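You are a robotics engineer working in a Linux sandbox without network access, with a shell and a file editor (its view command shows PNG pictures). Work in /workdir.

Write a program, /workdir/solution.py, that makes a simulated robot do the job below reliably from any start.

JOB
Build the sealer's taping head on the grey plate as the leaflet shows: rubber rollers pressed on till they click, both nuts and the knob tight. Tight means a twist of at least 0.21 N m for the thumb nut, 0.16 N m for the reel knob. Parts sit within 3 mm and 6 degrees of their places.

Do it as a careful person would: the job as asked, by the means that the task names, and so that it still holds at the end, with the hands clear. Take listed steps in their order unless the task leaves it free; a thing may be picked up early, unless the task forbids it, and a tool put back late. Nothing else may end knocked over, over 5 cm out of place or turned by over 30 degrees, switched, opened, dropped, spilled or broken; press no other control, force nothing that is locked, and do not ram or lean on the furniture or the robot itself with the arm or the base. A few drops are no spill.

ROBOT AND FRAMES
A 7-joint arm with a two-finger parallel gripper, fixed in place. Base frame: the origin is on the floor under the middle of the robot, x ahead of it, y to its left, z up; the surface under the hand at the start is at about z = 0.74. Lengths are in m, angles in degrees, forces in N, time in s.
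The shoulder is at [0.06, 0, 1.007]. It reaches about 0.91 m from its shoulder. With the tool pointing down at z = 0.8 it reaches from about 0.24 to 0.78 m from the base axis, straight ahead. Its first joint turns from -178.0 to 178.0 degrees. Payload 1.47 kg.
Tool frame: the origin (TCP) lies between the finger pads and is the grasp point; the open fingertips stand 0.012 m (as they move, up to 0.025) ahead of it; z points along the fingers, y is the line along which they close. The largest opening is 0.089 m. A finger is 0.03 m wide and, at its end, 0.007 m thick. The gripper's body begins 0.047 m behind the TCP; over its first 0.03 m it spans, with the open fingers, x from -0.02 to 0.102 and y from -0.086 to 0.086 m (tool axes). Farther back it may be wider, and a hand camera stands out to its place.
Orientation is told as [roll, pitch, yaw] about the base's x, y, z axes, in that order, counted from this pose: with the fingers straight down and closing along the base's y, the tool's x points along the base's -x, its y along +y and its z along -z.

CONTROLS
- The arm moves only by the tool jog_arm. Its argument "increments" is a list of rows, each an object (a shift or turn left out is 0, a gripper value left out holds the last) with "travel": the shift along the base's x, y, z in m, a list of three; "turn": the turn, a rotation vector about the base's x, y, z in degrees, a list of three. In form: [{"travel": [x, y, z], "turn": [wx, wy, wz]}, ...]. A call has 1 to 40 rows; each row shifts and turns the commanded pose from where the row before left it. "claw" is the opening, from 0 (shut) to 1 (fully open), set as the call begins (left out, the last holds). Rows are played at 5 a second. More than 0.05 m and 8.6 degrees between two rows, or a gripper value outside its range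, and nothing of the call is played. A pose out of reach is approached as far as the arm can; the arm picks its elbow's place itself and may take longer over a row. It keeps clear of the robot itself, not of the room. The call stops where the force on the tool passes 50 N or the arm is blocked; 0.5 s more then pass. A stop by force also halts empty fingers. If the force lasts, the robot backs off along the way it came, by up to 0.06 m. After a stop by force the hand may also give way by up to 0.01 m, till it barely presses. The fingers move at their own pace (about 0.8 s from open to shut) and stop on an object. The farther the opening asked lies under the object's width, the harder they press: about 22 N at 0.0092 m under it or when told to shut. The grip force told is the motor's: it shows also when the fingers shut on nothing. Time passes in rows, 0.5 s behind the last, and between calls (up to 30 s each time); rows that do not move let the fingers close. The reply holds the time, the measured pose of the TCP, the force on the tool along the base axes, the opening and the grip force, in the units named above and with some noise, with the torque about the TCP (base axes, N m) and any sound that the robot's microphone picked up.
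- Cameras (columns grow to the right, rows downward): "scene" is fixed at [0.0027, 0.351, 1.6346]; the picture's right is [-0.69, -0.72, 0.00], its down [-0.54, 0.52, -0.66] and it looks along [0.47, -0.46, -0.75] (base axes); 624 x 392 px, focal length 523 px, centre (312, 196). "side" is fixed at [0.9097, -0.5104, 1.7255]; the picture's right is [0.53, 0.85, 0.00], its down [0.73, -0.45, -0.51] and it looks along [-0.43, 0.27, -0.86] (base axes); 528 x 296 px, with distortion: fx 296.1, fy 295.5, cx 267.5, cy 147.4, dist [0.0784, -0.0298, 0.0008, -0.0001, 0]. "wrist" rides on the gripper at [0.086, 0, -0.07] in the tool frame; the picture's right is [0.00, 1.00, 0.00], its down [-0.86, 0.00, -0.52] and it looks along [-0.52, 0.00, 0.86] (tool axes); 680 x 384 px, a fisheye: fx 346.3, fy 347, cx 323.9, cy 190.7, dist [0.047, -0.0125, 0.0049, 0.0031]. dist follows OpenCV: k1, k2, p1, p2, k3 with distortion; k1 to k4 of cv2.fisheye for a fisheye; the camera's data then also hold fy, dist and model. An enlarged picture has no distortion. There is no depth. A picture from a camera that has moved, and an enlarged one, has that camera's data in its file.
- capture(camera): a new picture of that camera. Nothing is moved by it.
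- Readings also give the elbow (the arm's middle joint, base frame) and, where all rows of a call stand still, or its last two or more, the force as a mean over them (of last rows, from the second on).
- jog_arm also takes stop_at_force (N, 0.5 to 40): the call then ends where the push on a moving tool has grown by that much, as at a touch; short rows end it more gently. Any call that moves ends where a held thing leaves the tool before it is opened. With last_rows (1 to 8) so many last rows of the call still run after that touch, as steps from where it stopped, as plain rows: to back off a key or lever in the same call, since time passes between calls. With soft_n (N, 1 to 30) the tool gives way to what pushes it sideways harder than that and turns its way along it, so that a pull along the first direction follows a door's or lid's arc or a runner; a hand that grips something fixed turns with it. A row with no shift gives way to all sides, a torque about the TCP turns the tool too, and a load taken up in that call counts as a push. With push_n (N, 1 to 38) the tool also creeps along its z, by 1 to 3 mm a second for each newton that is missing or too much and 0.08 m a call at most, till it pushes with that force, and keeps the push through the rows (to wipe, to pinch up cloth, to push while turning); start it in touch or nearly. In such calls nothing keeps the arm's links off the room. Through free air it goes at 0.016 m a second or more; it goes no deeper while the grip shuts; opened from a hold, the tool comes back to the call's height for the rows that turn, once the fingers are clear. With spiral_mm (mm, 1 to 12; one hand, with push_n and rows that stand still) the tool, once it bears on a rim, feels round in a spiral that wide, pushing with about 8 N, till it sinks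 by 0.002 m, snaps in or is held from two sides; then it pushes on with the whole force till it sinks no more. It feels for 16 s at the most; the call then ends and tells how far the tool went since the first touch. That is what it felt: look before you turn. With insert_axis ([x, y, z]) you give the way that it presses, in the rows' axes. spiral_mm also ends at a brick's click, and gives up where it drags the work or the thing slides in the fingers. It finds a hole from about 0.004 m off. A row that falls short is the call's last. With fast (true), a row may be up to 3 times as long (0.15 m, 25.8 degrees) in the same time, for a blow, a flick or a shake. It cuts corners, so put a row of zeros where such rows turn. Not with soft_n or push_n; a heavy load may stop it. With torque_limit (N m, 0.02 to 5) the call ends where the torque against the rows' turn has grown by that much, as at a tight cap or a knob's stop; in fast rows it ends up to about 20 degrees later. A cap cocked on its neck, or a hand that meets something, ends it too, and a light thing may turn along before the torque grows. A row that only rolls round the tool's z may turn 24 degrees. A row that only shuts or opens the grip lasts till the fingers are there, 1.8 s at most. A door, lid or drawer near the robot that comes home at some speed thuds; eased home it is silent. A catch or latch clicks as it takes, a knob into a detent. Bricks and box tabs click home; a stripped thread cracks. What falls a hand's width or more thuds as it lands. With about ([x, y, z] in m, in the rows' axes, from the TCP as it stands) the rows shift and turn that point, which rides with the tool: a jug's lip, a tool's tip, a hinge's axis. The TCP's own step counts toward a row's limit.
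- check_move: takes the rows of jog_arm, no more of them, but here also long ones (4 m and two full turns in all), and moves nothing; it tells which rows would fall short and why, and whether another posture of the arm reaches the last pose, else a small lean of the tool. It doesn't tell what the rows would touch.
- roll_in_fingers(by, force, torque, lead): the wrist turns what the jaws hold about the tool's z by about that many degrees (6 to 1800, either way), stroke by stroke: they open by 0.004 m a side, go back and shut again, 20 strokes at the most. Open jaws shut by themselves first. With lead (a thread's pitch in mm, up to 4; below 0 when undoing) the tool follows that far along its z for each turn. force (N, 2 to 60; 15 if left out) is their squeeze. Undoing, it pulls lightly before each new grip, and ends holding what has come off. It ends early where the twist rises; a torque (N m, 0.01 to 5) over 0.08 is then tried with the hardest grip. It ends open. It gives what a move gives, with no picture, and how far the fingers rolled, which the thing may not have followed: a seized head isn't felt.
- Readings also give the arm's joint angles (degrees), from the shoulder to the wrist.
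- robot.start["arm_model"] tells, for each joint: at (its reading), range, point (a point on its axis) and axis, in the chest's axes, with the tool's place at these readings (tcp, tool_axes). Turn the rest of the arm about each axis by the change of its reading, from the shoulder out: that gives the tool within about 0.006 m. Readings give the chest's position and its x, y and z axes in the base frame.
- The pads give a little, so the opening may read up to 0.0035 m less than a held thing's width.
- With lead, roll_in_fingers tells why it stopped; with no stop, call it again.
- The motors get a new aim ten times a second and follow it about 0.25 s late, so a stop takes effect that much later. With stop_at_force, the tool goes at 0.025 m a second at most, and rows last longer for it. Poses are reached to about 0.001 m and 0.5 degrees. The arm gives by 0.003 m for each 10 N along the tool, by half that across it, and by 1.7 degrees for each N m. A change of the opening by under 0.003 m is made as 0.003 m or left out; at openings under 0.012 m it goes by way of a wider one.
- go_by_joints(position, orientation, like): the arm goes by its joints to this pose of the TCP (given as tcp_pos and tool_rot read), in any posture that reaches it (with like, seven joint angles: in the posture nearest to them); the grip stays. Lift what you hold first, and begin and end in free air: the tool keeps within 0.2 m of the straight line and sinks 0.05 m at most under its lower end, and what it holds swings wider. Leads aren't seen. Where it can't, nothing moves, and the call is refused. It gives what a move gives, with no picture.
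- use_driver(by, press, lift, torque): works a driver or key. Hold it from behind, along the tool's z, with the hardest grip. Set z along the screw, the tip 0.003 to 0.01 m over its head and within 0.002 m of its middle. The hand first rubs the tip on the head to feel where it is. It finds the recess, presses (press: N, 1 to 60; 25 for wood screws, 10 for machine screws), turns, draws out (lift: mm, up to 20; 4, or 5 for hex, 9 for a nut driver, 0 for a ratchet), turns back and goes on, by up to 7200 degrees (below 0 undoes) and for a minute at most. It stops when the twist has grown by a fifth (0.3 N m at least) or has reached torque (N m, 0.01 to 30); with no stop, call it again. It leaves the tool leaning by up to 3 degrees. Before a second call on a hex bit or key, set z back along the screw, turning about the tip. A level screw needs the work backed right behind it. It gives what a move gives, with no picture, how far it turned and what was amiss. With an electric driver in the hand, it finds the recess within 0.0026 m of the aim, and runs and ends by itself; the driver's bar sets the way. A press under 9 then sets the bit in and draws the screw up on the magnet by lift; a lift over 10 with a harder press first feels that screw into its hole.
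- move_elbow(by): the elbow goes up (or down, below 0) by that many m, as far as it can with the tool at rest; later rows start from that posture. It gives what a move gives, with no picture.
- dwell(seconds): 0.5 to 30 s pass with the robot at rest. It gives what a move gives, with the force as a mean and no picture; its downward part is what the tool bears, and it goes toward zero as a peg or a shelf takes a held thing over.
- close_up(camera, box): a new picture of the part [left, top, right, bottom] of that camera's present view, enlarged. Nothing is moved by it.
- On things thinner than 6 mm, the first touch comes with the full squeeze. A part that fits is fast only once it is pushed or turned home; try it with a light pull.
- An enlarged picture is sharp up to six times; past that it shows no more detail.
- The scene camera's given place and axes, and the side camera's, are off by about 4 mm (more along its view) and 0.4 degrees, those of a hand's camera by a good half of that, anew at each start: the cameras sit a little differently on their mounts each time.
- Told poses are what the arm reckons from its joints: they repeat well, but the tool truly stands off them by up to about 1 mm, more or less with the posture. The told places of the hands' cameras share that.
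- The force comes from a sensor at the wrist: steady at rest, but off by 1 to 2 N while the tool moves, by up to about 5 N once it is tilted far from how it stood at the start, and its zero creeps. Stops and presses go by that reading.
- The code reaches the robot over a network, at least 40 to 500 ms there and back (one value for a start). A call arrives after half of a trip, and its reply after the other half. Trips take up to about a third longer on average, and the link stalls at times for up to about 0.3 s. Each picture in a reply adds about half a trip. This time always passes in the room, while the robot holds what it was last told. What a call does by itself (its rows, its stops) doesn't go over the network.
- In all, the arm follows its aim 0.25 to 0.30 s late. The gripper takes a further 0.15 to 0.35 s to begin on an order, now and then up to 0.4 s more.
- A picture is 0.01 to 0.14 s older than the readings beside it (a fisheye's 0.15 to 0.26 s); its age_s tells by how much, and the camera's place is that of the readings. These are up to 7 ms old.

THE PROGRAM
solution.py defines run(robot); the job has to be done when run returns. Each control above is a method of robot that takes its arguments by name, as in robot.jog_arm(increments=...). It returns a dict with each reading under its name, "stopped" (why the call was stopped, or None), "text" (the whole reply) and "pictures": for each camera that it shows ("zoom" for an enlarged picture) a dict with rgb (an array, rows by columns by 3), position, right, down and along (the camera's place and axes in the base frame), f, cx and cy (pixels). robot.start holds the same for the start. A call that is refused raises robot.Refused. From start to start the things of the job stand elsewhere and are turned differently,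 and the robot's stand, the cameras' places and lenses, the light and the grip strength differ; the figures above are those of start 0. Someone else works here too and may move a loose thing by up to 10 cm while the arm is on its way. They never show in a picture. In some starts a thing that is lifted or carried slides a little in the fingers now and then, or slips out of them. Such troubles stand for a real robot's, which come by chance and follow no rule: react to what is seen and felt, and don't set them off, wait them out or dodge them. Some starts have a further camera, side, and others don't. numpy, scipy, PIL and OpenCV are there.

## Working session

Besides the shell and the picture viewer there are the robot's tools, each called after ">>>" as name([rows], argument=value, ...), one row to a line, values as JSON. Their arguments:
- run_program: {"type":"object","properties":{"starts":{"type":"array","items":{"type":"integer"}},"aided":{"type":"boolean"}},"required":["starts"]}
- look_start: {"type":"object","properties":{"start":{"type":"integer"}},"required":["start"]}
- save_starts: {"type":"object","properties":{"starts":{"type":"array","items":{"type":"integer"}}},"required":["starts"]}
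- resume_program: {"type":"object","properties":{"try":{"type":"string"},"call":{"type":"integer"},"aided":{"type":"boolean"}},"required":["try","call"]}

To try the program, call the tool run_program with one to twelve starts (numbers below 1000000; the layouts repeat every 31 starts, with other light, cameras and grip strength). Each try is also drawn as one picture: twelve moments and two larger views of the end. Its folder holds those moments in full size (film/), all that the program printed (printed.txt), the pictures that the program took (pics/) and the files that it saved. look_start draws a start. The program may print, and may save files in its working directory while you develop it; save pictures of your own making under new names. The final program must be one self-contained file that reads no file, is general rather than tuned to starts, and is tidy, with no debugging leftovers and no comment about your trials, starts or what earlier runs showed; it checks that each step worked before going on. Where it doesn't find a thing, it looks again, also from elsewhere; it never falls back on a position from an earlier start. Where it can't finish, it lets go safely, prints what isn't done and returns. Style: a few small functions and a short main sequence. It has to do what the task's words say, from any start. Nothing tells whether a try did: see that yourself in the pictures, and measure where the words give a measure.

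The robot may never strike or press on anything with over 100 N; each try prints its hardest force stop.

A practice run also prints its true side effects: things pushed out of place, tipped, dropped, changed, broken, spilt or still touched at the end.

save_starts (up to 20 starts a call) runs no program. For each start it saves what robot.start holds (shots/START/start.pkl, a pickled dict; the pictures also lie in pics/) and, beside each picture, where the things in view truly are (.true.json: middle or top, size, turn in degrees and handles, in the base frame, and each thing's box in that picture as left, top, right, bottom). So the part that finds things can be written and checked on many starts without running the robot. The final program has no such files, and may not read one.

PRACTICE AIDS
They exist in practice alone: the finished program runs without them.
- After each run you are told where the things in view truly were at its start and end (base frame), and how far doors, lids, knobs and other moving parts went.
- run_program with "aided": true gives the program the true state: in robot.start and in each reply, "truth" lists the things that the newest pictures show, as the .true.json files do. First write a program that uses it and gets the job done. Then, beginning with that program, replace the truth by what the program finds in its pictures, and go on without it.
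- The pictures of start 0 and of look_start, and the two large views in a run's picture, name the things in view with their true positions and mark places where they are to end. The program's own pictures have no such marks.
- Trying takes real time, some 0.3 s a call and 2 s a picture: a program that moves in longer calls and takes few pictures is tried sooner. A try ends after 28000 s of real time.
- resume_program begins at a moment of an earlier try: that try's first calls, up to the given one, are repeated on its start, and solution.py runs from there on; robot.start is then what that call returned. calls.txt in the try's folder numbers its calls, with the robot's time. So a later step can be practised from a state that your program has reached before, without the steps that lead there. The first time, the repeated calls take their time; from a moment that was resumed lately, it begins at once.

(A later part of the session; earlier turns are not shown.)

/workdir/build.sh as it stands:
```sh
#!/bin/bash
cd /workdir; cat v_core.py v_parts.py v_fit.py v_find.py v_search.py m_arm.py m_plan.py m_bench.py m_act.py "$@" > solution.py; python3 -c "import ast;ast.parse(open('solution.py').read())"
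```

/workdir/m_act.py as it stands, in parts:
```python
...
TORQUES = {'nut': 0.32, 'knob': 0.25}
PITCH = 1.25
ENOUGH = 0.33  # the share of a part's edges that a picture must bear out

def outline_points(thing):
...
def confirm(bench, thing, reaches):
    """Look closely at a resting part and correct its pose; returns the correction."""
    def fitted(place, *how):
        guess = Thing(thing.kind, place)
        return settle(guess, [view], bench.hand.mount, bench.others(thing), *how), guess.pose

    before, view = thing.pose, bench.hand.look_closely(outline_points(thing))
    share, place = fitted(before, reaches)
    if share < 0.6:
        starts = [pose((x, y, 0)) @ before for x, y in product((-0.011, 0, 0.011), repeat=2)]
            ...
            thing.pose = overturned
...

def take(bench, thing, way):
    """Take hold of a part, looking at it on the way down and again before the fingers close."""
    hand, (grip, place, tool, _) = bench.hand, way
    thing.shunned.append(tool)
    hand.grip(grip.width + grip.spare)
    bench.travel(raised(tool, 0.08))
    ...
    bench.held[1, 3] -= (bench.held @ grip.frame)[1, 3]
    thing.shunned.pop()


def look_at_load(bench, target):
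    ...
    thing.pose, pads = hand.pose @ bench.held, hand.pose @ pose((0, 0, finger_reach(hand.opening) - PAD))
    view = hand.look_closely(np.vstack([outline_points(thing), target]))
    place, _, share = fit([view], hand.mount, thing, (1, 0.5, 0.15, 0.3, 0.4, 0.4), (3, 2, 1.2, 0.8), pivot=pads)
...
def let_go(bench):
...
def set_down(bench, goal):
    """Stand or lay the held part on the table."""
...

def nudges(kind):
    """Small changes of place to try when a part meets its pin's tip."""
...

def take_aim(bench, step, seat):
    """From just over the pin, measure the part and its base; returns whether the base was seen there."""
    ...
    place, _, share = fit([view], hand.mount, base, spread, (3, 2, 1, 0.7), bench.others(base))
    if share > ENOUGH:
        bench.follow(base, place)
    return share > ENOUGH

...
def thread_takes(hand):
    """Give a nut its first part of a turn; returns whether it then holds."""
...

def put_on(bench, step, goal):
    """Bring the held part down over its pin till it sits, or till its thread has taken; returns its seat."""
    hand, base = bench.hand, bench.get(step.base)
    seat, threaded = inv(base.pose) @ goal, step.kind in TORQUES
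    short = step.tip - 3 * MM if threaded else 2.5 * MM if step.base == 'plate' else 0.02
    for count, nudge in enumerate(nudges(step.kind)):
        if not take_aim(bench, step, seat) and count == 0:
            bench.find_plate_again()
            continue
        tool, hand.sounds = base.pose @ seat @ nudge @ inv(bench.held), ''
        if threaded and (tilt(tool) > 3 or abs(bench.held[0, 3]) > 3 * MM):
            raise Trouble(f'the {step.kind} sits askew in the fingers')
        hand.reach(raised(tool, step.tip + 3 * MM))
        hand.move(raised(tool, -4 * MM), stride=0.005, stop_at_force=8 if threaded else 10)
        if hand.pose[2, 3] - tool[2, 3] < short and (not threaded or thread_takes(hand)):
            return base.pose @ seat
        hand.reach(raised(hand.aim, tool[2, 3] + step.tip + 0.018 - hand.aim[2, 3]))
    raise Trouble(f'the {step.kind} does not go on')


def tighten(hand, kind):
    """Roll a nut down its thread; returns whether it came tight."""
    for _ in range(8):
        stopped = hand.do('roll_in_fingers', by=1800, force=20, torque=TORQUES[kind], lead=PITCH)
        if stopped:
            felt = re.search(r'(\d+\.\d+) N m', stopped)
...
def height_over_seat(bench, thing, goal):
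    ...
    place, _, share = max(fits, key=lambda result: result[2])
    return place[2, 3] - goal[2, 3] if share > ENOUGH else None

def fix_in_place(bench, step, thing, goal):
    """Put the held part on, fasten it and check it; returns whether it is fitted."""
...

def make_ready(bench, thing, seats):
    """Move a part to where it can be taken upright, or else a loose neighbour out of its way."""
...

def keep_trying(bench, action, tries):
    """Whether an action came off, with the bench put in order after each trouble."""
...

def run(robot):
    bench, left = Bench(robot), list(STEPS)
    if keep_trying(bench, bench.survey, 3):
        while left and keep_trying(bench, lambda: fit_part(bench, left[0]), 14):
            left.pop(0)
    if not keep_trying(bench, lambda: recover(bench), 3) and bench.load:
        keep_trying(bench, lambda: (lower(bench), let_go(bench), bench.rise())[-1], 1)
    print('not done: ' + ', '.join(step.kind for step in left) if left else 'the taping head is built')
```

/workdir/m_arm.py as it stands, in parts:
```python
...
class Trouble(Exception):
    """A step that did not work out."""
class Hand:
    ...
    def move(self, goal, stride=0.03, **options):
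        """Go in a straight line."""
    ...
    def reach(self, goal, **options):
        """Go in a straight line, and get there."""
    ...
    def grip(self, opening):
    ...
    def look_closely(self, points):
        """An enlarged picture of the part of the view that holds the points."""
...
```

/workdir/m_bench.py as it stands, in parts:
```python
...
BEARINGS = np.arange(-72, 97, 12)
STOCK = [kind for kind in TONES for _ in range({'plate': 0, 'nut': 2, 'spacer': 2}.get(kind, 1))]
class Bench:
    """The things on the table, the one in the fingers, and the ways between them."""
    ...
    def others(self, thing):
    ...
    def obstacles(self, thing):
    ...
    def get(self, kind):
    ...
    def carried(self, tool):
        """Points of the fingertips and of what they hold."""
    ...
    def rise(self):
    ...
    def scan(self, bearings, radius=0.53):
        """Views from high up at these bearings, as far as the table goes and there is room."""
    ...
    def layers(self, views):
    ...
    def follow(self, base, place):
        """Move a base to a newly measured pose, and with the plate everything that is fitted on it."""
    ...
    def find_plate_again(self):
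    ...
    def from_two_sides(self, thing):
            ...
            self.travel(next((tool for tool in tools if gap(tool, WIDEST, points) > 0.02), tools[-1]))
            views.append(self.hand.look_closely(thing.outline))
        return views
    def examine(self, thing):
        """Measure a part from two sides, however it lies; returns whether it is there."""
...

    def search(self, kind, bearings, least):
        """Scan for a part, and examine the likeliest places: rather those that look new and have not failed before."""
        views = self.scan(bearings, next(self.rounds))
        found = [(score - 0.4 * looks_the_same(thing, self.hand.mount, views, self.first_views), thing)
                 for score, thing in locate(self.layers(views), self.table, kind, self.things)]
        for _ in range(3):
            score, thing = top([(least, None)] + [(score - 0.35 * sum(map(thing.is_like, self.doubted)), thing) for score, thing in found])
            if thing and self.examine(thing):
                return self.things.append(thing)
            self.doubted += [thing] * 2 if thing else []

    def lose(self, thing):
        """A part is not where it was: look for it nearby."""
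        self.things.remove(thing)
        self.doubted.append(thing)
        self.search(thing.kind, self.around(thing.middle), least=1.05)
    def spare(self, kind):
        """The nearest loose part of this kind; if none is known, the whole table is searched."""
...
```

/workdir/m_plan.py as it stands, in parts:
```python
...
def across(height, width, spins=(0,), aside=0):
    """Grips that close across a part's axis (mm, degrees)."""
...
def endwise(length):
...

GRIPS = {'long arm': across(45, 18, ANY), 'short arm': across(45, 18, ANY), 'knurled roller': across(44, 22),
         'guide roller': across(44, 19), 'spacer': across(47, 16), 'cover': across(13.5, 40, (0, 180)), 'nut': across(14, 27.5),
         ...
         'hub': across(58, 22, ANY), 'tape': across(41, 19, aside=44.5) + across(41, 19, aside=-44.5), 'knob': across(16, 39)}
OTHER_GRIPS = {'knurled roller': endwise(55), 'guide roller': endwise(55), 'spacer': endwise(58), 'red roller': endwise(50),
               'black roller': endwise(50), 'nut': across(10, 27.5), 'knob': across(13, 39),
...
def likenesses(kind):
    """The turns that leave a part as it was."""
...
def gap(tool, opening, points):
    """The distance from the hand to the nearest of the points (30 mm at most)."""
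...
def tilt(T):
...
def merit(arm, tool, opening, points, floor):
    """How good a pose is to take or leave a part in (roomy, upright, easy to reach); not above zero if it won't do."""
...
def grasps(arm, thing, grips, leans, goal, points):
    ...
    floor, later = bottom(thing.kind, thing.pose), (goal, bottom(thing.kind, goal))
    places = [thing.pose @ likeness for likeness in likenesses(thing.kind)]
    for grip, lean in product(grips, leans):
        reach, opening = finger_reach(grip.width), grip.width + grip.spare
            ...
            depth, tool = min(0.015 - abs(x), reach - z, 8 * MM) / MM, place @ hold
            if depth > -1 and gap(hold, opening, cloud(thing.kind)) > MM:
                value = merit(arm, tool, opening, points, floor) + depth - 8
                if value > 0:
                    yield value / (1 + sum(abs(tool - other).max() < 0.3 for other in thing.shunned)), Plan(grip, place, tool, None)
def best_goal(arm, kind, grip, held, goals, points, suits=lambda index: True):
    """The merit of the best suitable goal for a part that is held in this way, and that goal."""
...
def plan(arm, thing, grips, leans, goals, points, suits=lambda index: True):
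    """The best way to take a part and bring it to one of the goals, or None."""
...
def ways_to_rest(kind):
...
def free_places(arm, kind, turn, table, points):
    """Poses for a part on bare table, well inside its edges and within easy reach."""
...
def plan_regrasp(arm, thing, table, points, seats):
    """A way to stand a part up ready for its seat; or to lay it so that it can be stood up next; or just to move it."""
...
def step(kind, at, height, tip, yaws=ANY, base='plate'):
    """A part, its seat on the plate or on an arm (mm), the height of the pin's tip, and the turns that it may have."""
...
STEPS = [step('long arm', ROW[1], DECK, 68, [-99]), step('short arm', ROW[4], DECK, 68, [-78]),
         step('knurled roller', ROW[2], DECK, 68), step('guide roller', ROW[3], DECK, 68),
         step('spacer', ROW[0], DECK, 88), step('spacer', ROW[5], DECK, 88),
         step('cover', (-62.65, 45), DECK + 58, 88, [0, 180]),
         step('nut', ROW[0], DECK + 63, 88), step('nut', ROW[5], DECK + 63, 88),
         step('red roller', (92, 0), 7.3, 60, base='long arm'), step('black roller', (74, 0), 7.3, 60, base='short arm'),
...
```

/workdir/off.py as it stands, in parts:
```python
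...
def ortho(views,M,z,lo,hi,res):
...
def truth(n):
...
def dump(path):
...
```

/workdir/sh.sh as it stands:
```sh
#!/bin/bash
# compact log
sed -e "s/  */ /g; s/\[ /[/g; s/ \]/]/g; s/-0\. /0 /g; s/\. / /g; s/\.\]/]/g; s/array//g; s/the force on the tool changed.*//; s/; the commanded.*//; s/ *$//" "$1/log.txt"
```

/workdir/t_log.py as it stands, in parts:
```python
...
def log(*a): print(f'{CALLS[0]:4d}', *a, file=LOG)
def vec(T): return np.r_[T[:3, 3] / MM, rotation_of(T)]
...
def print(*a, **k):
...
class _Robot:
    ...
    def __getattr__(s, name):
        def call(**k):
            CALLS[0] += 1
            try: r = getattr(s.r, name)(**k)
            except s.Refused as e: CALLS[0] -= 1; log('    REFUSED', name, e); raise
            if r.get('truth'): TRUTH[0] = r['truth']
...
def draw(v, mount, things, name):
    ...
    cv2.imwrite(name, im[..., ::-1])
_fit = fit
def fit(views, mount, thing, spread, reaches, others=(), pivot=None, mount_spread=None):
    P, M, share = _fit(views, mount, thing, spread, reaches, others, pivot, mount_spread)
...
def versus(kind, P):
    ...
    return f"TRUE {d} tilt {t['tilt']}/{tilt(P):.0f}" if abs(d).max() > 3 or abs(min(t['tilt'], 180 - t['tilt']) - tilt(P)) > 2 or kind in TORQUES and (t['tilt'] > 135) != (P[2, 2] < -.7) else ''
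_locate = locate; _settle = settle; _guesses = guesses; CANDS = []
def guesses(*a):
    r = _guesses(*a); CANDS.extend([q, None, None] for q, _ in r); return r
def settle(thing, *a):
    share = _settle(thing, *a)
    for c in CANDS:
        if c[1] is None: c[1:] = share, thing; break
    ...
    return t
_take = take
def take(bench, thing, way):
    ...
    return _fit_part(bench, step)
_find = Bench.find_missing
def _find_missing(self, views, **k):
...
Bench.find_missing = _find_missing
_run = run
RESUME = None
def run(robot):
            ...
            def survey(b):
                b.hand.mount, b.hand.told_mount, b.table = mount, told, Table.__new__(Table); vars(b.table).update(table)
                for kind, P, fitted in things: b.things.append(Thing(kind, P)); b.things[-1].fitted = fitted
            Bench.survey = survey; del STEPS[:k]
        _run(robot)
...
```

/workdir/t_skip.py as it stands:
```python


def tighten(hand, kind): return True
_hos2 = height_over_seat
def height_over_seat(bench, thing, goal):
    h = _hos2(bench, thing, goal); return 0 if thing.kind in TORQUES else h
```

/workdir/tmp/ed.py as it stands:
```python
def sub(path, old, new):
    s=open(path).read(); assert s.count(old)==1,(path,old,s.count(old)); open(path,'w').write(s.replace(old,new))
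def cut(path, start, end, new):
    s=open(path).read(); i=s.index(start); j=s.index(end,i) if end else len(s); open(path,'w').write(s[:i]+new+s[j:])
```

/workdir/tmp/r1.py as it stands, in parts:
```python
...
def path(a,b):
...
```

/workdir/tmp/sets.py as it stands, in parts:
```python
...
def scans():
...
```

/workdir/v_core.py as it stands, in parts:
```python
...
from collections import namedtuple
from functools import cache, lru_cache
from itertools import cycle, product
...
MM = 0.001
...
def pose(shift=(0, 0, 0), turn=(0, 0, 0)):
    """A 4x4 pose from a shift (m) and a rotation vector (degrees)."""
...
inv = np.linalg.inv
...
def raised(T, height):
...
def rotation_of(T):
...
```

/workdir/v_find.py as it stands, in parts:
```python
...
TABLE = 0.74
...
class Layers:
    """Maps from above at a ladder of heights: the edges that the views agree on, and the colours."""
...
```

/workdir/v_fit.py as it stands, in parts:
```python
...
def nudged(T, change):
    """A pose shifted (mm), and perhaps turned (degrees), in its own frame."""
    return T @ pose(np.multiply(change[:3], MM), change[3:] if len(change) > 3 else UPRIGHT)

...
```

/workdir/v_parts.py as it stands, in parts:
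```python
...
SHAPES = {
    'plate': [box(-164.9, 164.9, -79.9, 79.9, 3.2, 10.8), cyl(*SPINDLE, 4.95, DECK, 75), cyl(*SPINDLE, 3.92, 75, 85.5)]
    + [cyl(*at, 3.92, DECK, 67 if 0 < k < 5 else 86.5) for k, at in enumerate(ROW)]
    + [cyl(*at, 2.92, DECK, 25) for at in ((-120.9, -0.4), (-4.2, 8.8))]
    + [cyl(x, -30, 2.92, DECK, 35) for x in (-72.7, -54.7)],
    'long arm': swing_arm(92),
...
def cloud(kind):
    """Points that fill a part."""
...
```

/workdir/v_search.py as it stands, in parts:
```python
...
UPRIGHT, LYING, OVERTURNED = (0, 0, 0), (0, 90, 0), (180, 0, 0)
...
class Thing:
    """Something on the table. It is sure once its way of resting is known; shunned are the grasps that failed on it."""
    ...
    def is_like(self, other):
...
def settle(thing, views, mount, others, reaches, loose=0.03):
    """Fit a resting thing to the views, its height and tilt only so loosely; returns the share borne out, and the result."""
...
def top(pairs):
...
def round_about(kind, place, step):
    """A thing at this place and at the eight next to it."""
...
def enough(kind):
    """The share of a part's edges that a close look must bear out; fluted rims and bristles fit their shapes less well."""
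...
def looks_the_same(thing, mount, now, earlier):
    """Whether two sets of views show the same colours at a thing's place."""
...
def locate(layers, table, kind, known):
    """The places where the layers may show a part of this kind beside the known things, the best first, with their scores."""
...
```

```bash
cd /workdir; cat > tmp/e10.py <<'EOF'
from ed import *
A='/workdir/m_act.py'
cut(A,"ENOUGH = 0.33","def take(bench",'''NUDGES = [(0, 0), (-1, 0), (0, 0), (1, 0), (-0.5, 1), (-0.5, -1), (-2, 0), (1, 1), (1, -1), (-1.5, 1.5), (-1.5, -1.5), (2, 0), (0, 2), (0, -2)]
PARTLY = 0.33  # the share of its edges that a picture must bear out of a thing that is half covered


def confirm(bench, thing, reaches):
    """Look closely at a resting part and correct its pose; returns the correction."""
    def fitted(guess, reaches=(7, 4, 2.5, 1.5)):
        return settle(guess, [view], bench.hand.mount, bench.others(thing), reaches)

    kind, view = thing.kind, bench.hand.look_closely(thing.outline)
    share, found = fitted(thing, reaches)
    if share < 0.65:
        borne, nearby = top(map(fitted, round_about(kind, thing.pose, 11 * MM)))
        share, found = (borne, nearby) if borne > max(share + 0.15, 0.55) else (share, found)
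    if kind in TORQUES and tilt(thing.pose) < 45:
        borne, overturned = fitted(Thing(kind, found.pose @ pose((0, 0, SHAPES[kind][0].z1), OVERTURNED)))
        share, found = (borne, overturned) if borne > share + 0.1 else (share, found)
    if share < enough(kind):
        bench.lose(thing)
        raise Trouble(f'the {kind} is not where it was')
    change, as_planned = found.pose @ inv(thing.pose), found.is_like(thing)
    thing.pose = found.pose
    if not as_planned:
        raise Trouble(f'the {kind} has shifted')
    return change


''')
sub(A,"""    thing.shunned.append(tool)
    hand.grip(grip""","""    thing.sure, thing.shunned = False, thing.shunned + [tool]
    hand.grip(grip""")
sub(A,"    thing.shunned.pop()\n","    thing.sure, thing.shunned = True, thing.shunned[:-1]\n")
sub(A,"np.vstack([outline_points(thing), target])","np.vstack([thing.outline, target])")
sub(A,"look_closely(outline_points(thing))","look_closely(thing.outline)")
cut(A,"def nudges(kind)","def take_aim","")
sub(A,"""    if share > ENOUGH:
        bench.follow(base, place)
    return share > ENOUGH""","""    if share > PARTLY:
        bench.follow(base, place)
    return share > PARTLY""")
sub(A,"if share > ENOUGH else None","if share > PARTLY else None")
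cut(A,"def put_on(","def tighten",'''def put_on(bench, step, goal):
    """Bring the held part down over its pin till it sits or its thread has taken, a little aside after each miss; returns its seat."""
    hand, base = bench.hand, bench.get(step.base)
    seat, threaded = inv(base.pose) @ goal, step.kind in TORQUES
    short = step.tip - 3 * MM if threaded else 2.5 * MM if step.base == 'plate' else 0.02
    if not take_aim(bench, step, seat):
        bench.find_plate_again()
        take_aim(bench, step, seat)
    for _ in range(7):
        nudge = np.multiply(NUDGES[bench.misses % len(NUDGES)], 0.9 if threaded else 1.5)
        tool, hand.sounds = nudged(base.pose @ seat @ inv(bench.held), (*nudge, 0)), ''
        if threaded and (tilt(tool) > 3 or abs(bench.held[0, 3]) > 3 * MM):
            raise Trouble(f'the {step.kind} sits askew in the fingers')
        bench.misses += 1
        hand.reach(raised(tool, step.tip + 3 * MM))
        hand.move(raised(tool, -4 * MM), stride=0.005, stop_at_force=8 if threaded else 10)
        if hand.pose[2, 3] - tool[2, 3] < short and (not threaded or thread_takes(hand)):
            bench.misses = 0
            return base.pose @ seat
        hand.reach(raised(hand.aim, tool[2, 3] + step.tip + 0.018 - hand.aim[2, 3]))
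        take_aim(bench, step, seat)
    raise Trouble(f'the {step.kind} does not go on')


''')
cut(A,"def make_ready(","def keep_trying",'''def is_there(bench, thing):
    """Make sure of a part before it is taken; one that isn't seen, or has foiled many grasps, is looked for anew."""
    if len(thing.shunned) > 3 or not (thing.sure or bench.examine(thing)):
        bench.lose(thing)
    return thing in bench.things


def make_ready(bench, thing, seats):
    """Move a part to where it can be taken upright, or else a loose neighbour out of its way."""
    near = cKDTree(thing.points)
    distance = {other: near.query(other.points)[0].min() for other in bench.things if other.kind in GRIPS and not other.fitted}
    for part in sorted(distance, key=distance.get):
        if distance[part] < 0.05 and is_there(bench, part):
            way = plan_regrasp(bench.arm, part, bench.table, bench.obstacles(part), seats * (part is thing))
            if way:
                take(bench, part, way)
                return set_down(bench, way.goal)
    bench.lose(thing)
    raise Trouble(f'there is no room to take the {thing.kind}')


def fit_part(bench, step):
    """One try at a step; returns whether the part is fitted."""
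    thing, base = bench.spare(step.kind), bench.get(step.base)
    if not (thing and is_there(bench, thing)):
        return False
    seats = [base.pose @ step.seat @ pose(turn=(0, 0, yaw)) for yaw in step.yaws]
    way = plan(bench.arm, thing, GRIPS[thing.kind], [0], seats, bench.obstacles(thing))
    if not way:
        make_ready(bench, thing, seats)
        return False
    take(bench, thing, way)
    return fix_in_place(bench, step, thing, way.goal)


def lower(bench):
    """Bring the held part straight down till it touches."""
    drop = bench.carried(bench.hand.aim)[:, 2].min() - TABLE
    bench.hand.move(raised(bench.hand.aim, -drop), stop_at_force=4)


def recover(bench):
    """After a trouble: put down what is still held, or look for what has fallen."""
    hand, thing = bench.hand, bench.load
    if thing and hand.reading['grip_force'] > 3 and hand.opening > bench.grip.width / 2:
        points = bench.obstacles(thing)
        for turn in ways_to_rest(thing.kind):
            goals = free_places(bench.arm, thing.kind, turn, bench.table, points)
            value, goal = best_goal(bench.arm, thing.kind, bench.grip, bench.held, goals, points)
            if value > 0:
                return set_down(bench, goal)
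        lower(bench)
    let_go(bench)
    if thing:
        bench.lose(thing)
    bench.rise()


def give_up(bench):
    """Leave what is still held straight below, and draw the hand up."""
    with suppress(Trouble):
        if bench.load:
            lower(bench)
        let_go(bench)
        bench.rise()


''')
cut(A,"def run(robot)",None,'''def run(robot):
    bench, left = Bench(robot), list(STEPS)
    if keep_trying(bench, bench.survey, 3):
        while left and keep_trying(bench, lambda: fit_part(bench, left[0]), 20):
            left.pop(0)
    if not keep_trying(bench, lambda: recover(bench), 3):
        give_up(bench)
    print('not done: ' + ', '.join(step.kind for step in left) if left else 'the taping head is built')
''')
sub('/workdir/v_core.py',"from functools import","from contextlib import suppress\nfrom functools import")
B='/workdir/m_bench.py'
cut(B,"    def search(self","    def lose(",'''    def search(self, kind, bearings, least):
        """Scan for a part, and examine the likeliest places: rather those that look new and have not failed before."""
        def hope(score, thing):
            unchanged = looks_the_same(thing, self.hand.mount, views, self.first_views)
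            return score - 0.4 * unchanged - 0.35 * sum(map(thing.is_like, self.doubted))

        views = self.scan(bearings, next(self.rounds))
        hopes = {thing: hope(score, thing) for score, thing in locate(self.layers(views), self.table, kind, self.things)}
        for thing in sorted((thing for thing in hopes if hopes[thing] > least), key=hopes.get, reverse=True)[:3]:
            if self.examine(thing):
                self.things.append(thing)
                break
            self.doubted.append(thing)

''')
P='/workdir/m_plan.py'
sub(P,"""            if depth > -1 and gap(hold, opening, cloud(thing.kind)) > MM:
                value = merit(arm, tool, opening, points, floor) + depth - 8
""","""            if depth > -1 and gap(hold, opening, cloud(thing.kind)) > MM and gap(tool, grip.width, higher) > 2 * MM:
                value = merit(arm, tool, opening, points, floor) + 12 * np.log((depth + 1.5) / 9.5)
""")
sub(P,"""    places = [thing.pose @ likeness for likeness in likenesses(thing.kind)]
""","""    places, higher = [thing.pose @ likeness for likeness in likenesses(thing.kind)], points[points[:, 2] > floor + MM]
""")
cut(P,"OTHER_GRIPS = {","               'brush'",'''OTHER_GRIPS = {'knurled roller': tube_grips(55, 22), 'guide roller': tube_grips(55, 19), 'spacer': tube_grips(58, 16),
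               'red roller': tube_grips(50, 34), 'black roller': tube_grips(50, 34), 'nut': across(10, 27.5), 'knob': across(13, 39),
''')
sub(P,"GRIPS = {'long arm'",'''def tube_grips(length, width):
    return endwise(length) + across(length / 2, width)


GRIPS = {'long arm\'''')
sub('/workdir/v_fit.py',"change[3:] if len(change) > 3 else UPRIGHT)","change[3:] if len(change) > 3 else (0, 0, 0))")
EOF
cd tmp && python3 e10.py && cd .. && ./build.sh && cat tmp/r8.py; cat tmp/sets.py; grep -h "conf spacer" runs/02*/log.txt | awk '{print $0}' | grep -o "\] [01]\.[0-9][0-9]" | sort | uniq -c | head -30; grep -c "not on its pin" runs/0[12]*/log.txt | grep -v ":0"
```

```text
from sets import *
from multiprocessing import Pool
import time
def scene(n):
    f=[f for m,f in scans() if f and m%31==n][0]; M,tb,V,T=scanned(f)
    things=[Thing(k if k!='roller' else 'red roller',P) for k,P in truth(n)]
    st=sorted(glob.glob(os.path.dirname(f)+'/state0*.pkl'))
    if st: things=[Thing(k,P) for k,P,_ in pickle.load(open(st[0],'rb'))[3]]
    return Arm(load(n)),tb,things
def chain(arm,tb,things,t):
    pts=np.vstack([o.points for o in things if o is not t]+[arm.column,tb.wall]); step=[s for s in STEPS if s.kind==t.kind][0]
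    base=[o for o in things if o.kind=='plate'][0].pose
    if step.base!='plate': s0=[s for s in STEPS if s.kind==step.base][0]; base=base@s0.seat@pose(turn=(0,0,s0.yaws[0]))
    seats=[base@step.seat@pose(turn=(0,0,y)) for y in step.yaws]; out=[]; t0=time.time(); P0=t.pose
    for _ in range(5):
        w=plan(arm,t,GRIPS[t.kind],[0],seats,pts)
        if w: out.append('fit'); break
        w=plan_regrasp(arm,t,tb,pts,seats)
        if not w: out.append('NONE'); break
        g=w.goal@inv(w.place)@w.tool
        out.append('%s%.0f>%.0f:%.0f'%('*'*(w.grip.spare<.012),tilt(w.tool),tilt(g),np.degrees(np.arccos(np.clip(w.goal[2,2],-1,1))))); t.pose=w.goal
    t.pose=P0
    return ' '.join(out)+' %.0fs'%(time.time()-t0)
def work(n):
    arm,tb,things=scene(n); rng=np.random.default_rng(n); out=[f'== {n}']
    for kind in ('nut','knob','brush','short arm','spacer','cover'):
        if not any(o.kind==kind for o in things): continue
        t=[o for o in things if o.kind==kind][0]; P0=t.pose; tree=cKDTree(np.vstack([o.points for o in things if o is not t]))
        for turn in RESTS.get(kind,[UPRIGHT])[-3:][int(kind not in('cover','brush')):]:
            for _ in range(300):
                t.pose=pose((*(P0[:2,3]+rng.normal(0,.05,2)),TABLE),(0,0,rng.uniform(0,360)))@resting(kind,turn)
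                d=tree.query(t.points)[0].min()
                if .002<d<(.012 if kind=='cover' else 1) and tb.margin(t.points).min()>0: break
            out.append(f'  {kind} {turn} r{np.hypot(*(t.middle-arm.shoulder)[:2]):.2f} gap{d*1e3:.0f}: '+chain(arm,tb,things,t))
        t.pose=P0
    return '\n'.join(out)
if __name__=='__main__': print('\n'.join(Pool(2).map(work,[int(a) for a in sys.argv[1:]],1)))
import sys; sys.path.insert(0,'/workdir')
from off import *
import re
def scans():
    out=[]
    for d in sorted(glob.glob('/workdir/runs/02[5-9]_*')+glob.glob('/workdir/runs/03*')):
        f=sorted(glob.glob(d+'/scan0*.pkl'))
        if f and int(f[0][-8:-4])<70: out.append((int(d.split('start')[1]),f[0]))
    return out+[(n,None) for n in (63,65,68,70,71,73,77,81)]
def get(n,f):
    if f: M,tb,V,T=scanned(f)
    else:
        _,M,V,_=calibrated(n); tb=Table(Layers(V,M,rungs=1)); T=[Thing(k,P) for k,P in truth(n) if k=='plate']
    return M,tb,V,T
      2 ] 0.19
      1 ] 0.23
      1 ] 0.25
      2 ] 0.29
      1 ] 0.30
      2 ] 0.31
      2 ] 0.54
      1 ] 0.58
      2 ] 0.70
      1 ] 0.73
      1 ] 0.76
      1 ] 0.81
      1 ] 0.84
      3 ] 0.85
      2 ] 0.86
      6 ] 0.87
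      2 ] 0.88
      5 ] 0.89
      6 ] 0.90
      3 ] 0.91
     11 ] 0.92
     12 ] 0.93
      2 ] 0.94
      9 ] 0.95
      5 ] 0.96
      2 ] 0.97
      1 ] 0.98
```

```bash
cd /workdir; cp t_log.py old3/t_log.py; python3 - <<'EOF'
import sys; sys.path.insert(0,'tmp')
from ed import *
L='/workdir/t_log.py'
sub(L,"            CALLS[0] += 1\n","            CALLS[0] += 1\n            if _time.time() - T0 > CAP: raise TimeoutError('wall cap')\n")
cut(L,"_fit = fit\n","NAMES=",'''def _pack(views): return [(v.data, v.tool, 2 * (abs(v.fingers[1].y) - v.fingers[1].b)) for v in views]
def _dump(who, views, mount, kind, P0, P, others, spread=None, reaches=None, pivot=None):
    for i, v in enumerate(views[:2]): draw(v, mount, [(kind, P, (255, 0, 255))], f'f{CALLS[0]:04d}_{who}{"b" * i}_{kind.split()[0]}.jpg')
    pickle.dump((_pack(views), mount, kind, P0, spread, reaches, [(o.kind, o.pose) for o in others], pivot), open(f'f{CALLS[0]:04d}_{who}_{kind.split()[0]}.pkl', 'wb'))
_fit = fit; LAST = [None]
def fit(views, mount, thing, spread, reaches, others=(), pivot=None, mount_spread=None):
    P, M, share = _fit(views, mount, thing, spread, reaches, others, pivot, mount_spread)
    who = _sys._getframe(1).f_code.co_name; SHARES.append(share); LAST[0] = views
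    if who == 'look_at_load' and spread[0] == 1 or who in ('take_aim', 'height_over_seat'):
        pv = thing.pose if pivot is None else pivot
        if who == 'take_aim': log('  fit', who, thing.kind, vec(inv(pv) @ P @ inv(thing.pose) @ pv), '%.2f' % share, versus(thing.kind, P))
        _dump(who, views, mount, thing.kind, thing.pose, P, others, spread, reaches, pivot)
    return P, M, share
_calibrate = Bench.calibrate
def _cal(self, plate):
    P = plate.pose
    try: _calibrate(self, plate)
    finally:
        log('  calib', vec(inv(P) @ plate.pose), 'mount', vec(inv(self.hand.told_mount) @ self.hand.mount), '%.2f' % max(SHARES[-45:]), versus('plate', plate.pose))
        _dump('calibrate', LAST[0], self.hand.mount, 'plate', P, plate.pose, [])
Bench.calibrate = _cal
_confirm = confirm; _lose = Bench.lose; PENDING = []
def _lost(self, thing):
    while PENDING: PENDING.pop()()
    log('  LOSE', thing.kind); _lose(self, thing)
Bench.lose = _lost
def confirm(bench, thing, reaches):
    n, m, P = len(SHARES), thing.middle, thing.pose
    def tell():
        S = SHARES[n:]
        if not S: return
        log('  conf', thing.kind, (thing.middle - m) / MM, rotation_of(thing.pose @ inv(P)), '%.2f' % S[0], 'multi %.2f' % max(S[1:10]) if len(S) > 2 else '', 'flip %.2f' % S[-1] if len(S) in (2, 11) else '', versus(thing.kind, thing.pose))
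        _dump('confirm', LAST[0], bench.hand.mount, thing.kind, P, thing.pose, bench.others(thing), None, reaches)
    PENDING.append(tell)
    try: return _confirm(bench, thing, reaches)
    finally:
        while PENDING: PENDING.pop()()
_examine = Bench.examine
def _exam(self, thing):
    n, m, P = len(SHARES), thing.middle, thing.pose; ok = _examine(self, thing)
    log('  exam', thing.kind, 'ok' if ok else 'FAILED', m / MM, (thing.middle - m) / MM, rotation_of(thing.pose @ inv(P)), 'best %.2f last %.2f' % (max(SHARES[n:]), SHARES[-1]), versus(thing.kind, thing.pose))
    _dump('examine', LAST[0], self.hand.mount, thing.kind, P, thing.pose, self.others(thing)); return ok
Bench.examine = _exam
SHARES = []; T0 = _time.time(); CAP = 6000
''')
cut(L,"_locate = locate;","_take = take",'''_locate = locate
def locate(layers, table, kind, *a):
    C = _locate(layers, table, kind, *a)
    if not C or BENCH[0] or C[0][0] < 1.5 or versus(kind, C[0][1].pose): log('  locate', kind, [(round(float(q), 2), c.middle / MM, round(tilt(c.pose))) for q, c in C[:3]], versus(kind, C[0][1].pose) if C else '')
    return C
''')
cut(L,"_find = Bench.find_missing","_run = run",'''_layers = Bench.layers
def _lay(self, views):
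    pickle.dump((self.hand.mount, vars(self.table), _pack(views), [(t.kind, t.pose) for t in self.things]), open(f'scan{CALLS[0]:04d}.pkl', 'wb'))
    if not self.things: log('  table', vec(self.table.pose), self.table.white * 100, len(views))
    return _layers(self, views)
Bench.layers = _lay
''')
sub(L,"b.things[-1].fitted = fitted","b.things[-1].fitted = fitted; b.things[-1].sure = P[2, 2] > .99")
sub(L,"            Bench.survey = survey;","                b.first_views = b.scan(BEARINGS)\n            Bench.survey = survey;")
EOF
./build.sh t_log.py; cat > tmp/s4.py <<'EOF'
from sets import *
from multiprocessing import Pool
import time
def work(a):
    n,f=a; M,tb,V,T=get(n,f); t0=time.time()
    things=[t for t in T if t.kind=='plate'][:1]; L=Layers(V,M,tb.white); out=[]
    p=locate(L,tb,'plate',[])
    if not things: things=[p[0][1]]
    out.append('plate %.2f/%.0f'%(p[0][0],np.linalg.norm(p[0][1].middle-things[0].middle)*1e3))
    TR=[Thing('red roller' if k=='roller' else k,P) for k,P in truth(n)]
    for kind in STOCK:
        C=locate(L,tb,kind,things)
        if C and C[0][0]>1.05: things.append(C[0][1])
        tr=[t for t in TR if t.kind==kind or kind=='black roller' and t.kind=='red roller']
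        if not C: out.append(kind+' NONE'); continue
        d=min([np.linalg.norm(t.middle-C[0][1].middle)*1e3 for t in tr],default=-1)
        if d>5 or C[0][0]<1.5: out.append('%s %.2f/%.0f'%(kind,C[0][0],d))
    return f'{n}({n%31}) %.0fs '%(time.time()-t0)+'; '.join(out)
if __name__=='__main__':
    seen=set(); S=[]
    for n,f in scans():
        if n not in seen and n not in (141,156,170): seen.add(n); S.append((n,f))
    for r in Pool(2).imap(work,S): print(r,flush=True)
EOF
cd tmp; OMP_NUM_THREADS=1 timeout 570 python3 s4.py
```

```text
124(0) 60s plate 2.17/0
126(2) 62s plate 2.22/0
127(3) 63s plate 2.22/0
128(4) 61s plate 2.20/0
129(5) 63s plate 2.40/0
130(6) 63s plate 2.22/1
131(7) 63s plate 2.15/1
133(9) 64s plate 1.87/1; black roller 1.26/387; knob 0.96/358
134(10) 65s plate 2.26/0
136(12) 65s plate 2.28/0
137(13) 66s plate 2.13/0
125(1) 63s plate 2.02/1
132(8) 63s plate 2.13/1
138(14) 63s plate 2.28/1
139(15) 62s plate 2.26/0; peg board 1.36/-1; spacer 1.65/8
140(16) 64s plate 2.25/1; peg board 1.39/-1
163(8) 63s plate 2.21/1; spacer 1.39/1
```

```bash
cd /workdir; ls -d runs/*start133; ./sh.sh $(ls -d runs/*start133|head -1) | head -12; cat > tmp/s5.py <<'EOF'
from sets import *
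n=133; f=[f for m,f in scans() if m==n][0]; M,tb,V,T=get(n,f); print(f,len(V),[t.kind for t in T],vec(tb.pose),tb.white)
im=ortho(V,M,TABLE+.02,(-.1,-.9),(1.1,.8),.0015); cv2.imwrite('/workdir/tmp/o.jpg',np.rot90(im)[...,::-1])
print([(k,P[:3,3]) for k,P in truth(n) if k in('knob','roller','plate')])
EOF
cd tmp; python3 s5.py
```

```text
runs/025_start133
 33 locate plate True [(1.81, ([540.6, 200.6, 749.6]), 0), (1.13, ([528.2, 214.4, 749.6]), 0)] TRUE [2.3 -3.3 -0.9] tilt 0/0
 46 fit calibrate plate [3.6 0.5 0 -0.1 0.2 -0.2] 0.47 [0.5 0.2 2.1 -0.5 0.2 0.2]
 46 table [611.1 308 740 0 0 45.5] [4.7 -14.5] 11
 46 locate black roller True [(1.23, ([305 , 180 , 756.8]), 86), (1.21, ([599.1, -56.8, 757.3]), 83)] TRUE [-17 -6 0.2] tilt 90/86
 46 locate brush False [(0.91, ([221 , 355 , 764.2]), 0), (0.85, ([218.6, 353.6, 764.2]), 0)]
 46 locate spacer True [(1.5, ([613.2, 325.4, 769]), 0), (1.4, ([-28.5, 496.1, 748]), 86)]
 46 STEP long arm clock 78 wall 319 cpu 48
 46 TAKE long arm [274.1 292.9 756] tilt 0/0 [58 -6 0 156 0 30 -78]
 51 fit confirm long arm [-0.8 0.7 0 0.1 -0.1 0.1] 0.94
 54 fit confirm long arm [-0.6 -0.3 0 0 0 0.1] 0.95
 57 jog_ shut F [0.3 0.1 0.1] z 58.9 w 17.9 g 26
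 61 load long arm [-0.1 -0.2 0.1 0 0 -0] 0.88 0.87
/workdir/runs/025_start133/scan0046.pkl 11 ['plate'] [611.1  307.99 740.     0.     0.    45.5 ] [ 0.05 -0.14]
[('plate', array([0.54, 0.2 , 0.74])), ('roller', array([0.56, 0.51, 0.76])), ('roller', array([0.27, 0.16, 0.76])), ('knob', array([ 0.6 , -0.05,  0.74]))]
```

View /workdir/tmp/o.jpg

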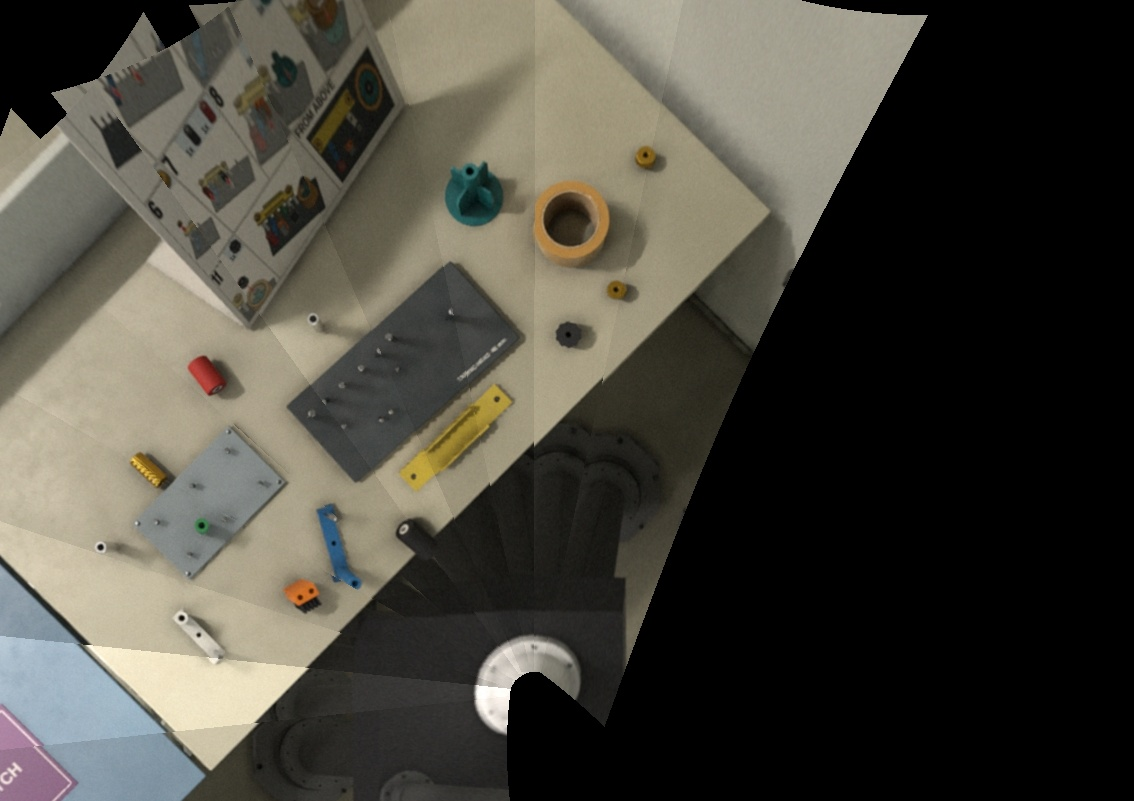

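```bash
cd /workdir; ./build.sh t_log.py t_drop.py t_skip.py; python3 -m pyflakes solution.py 2>/dev/null | head
```

```text
(no output)
```

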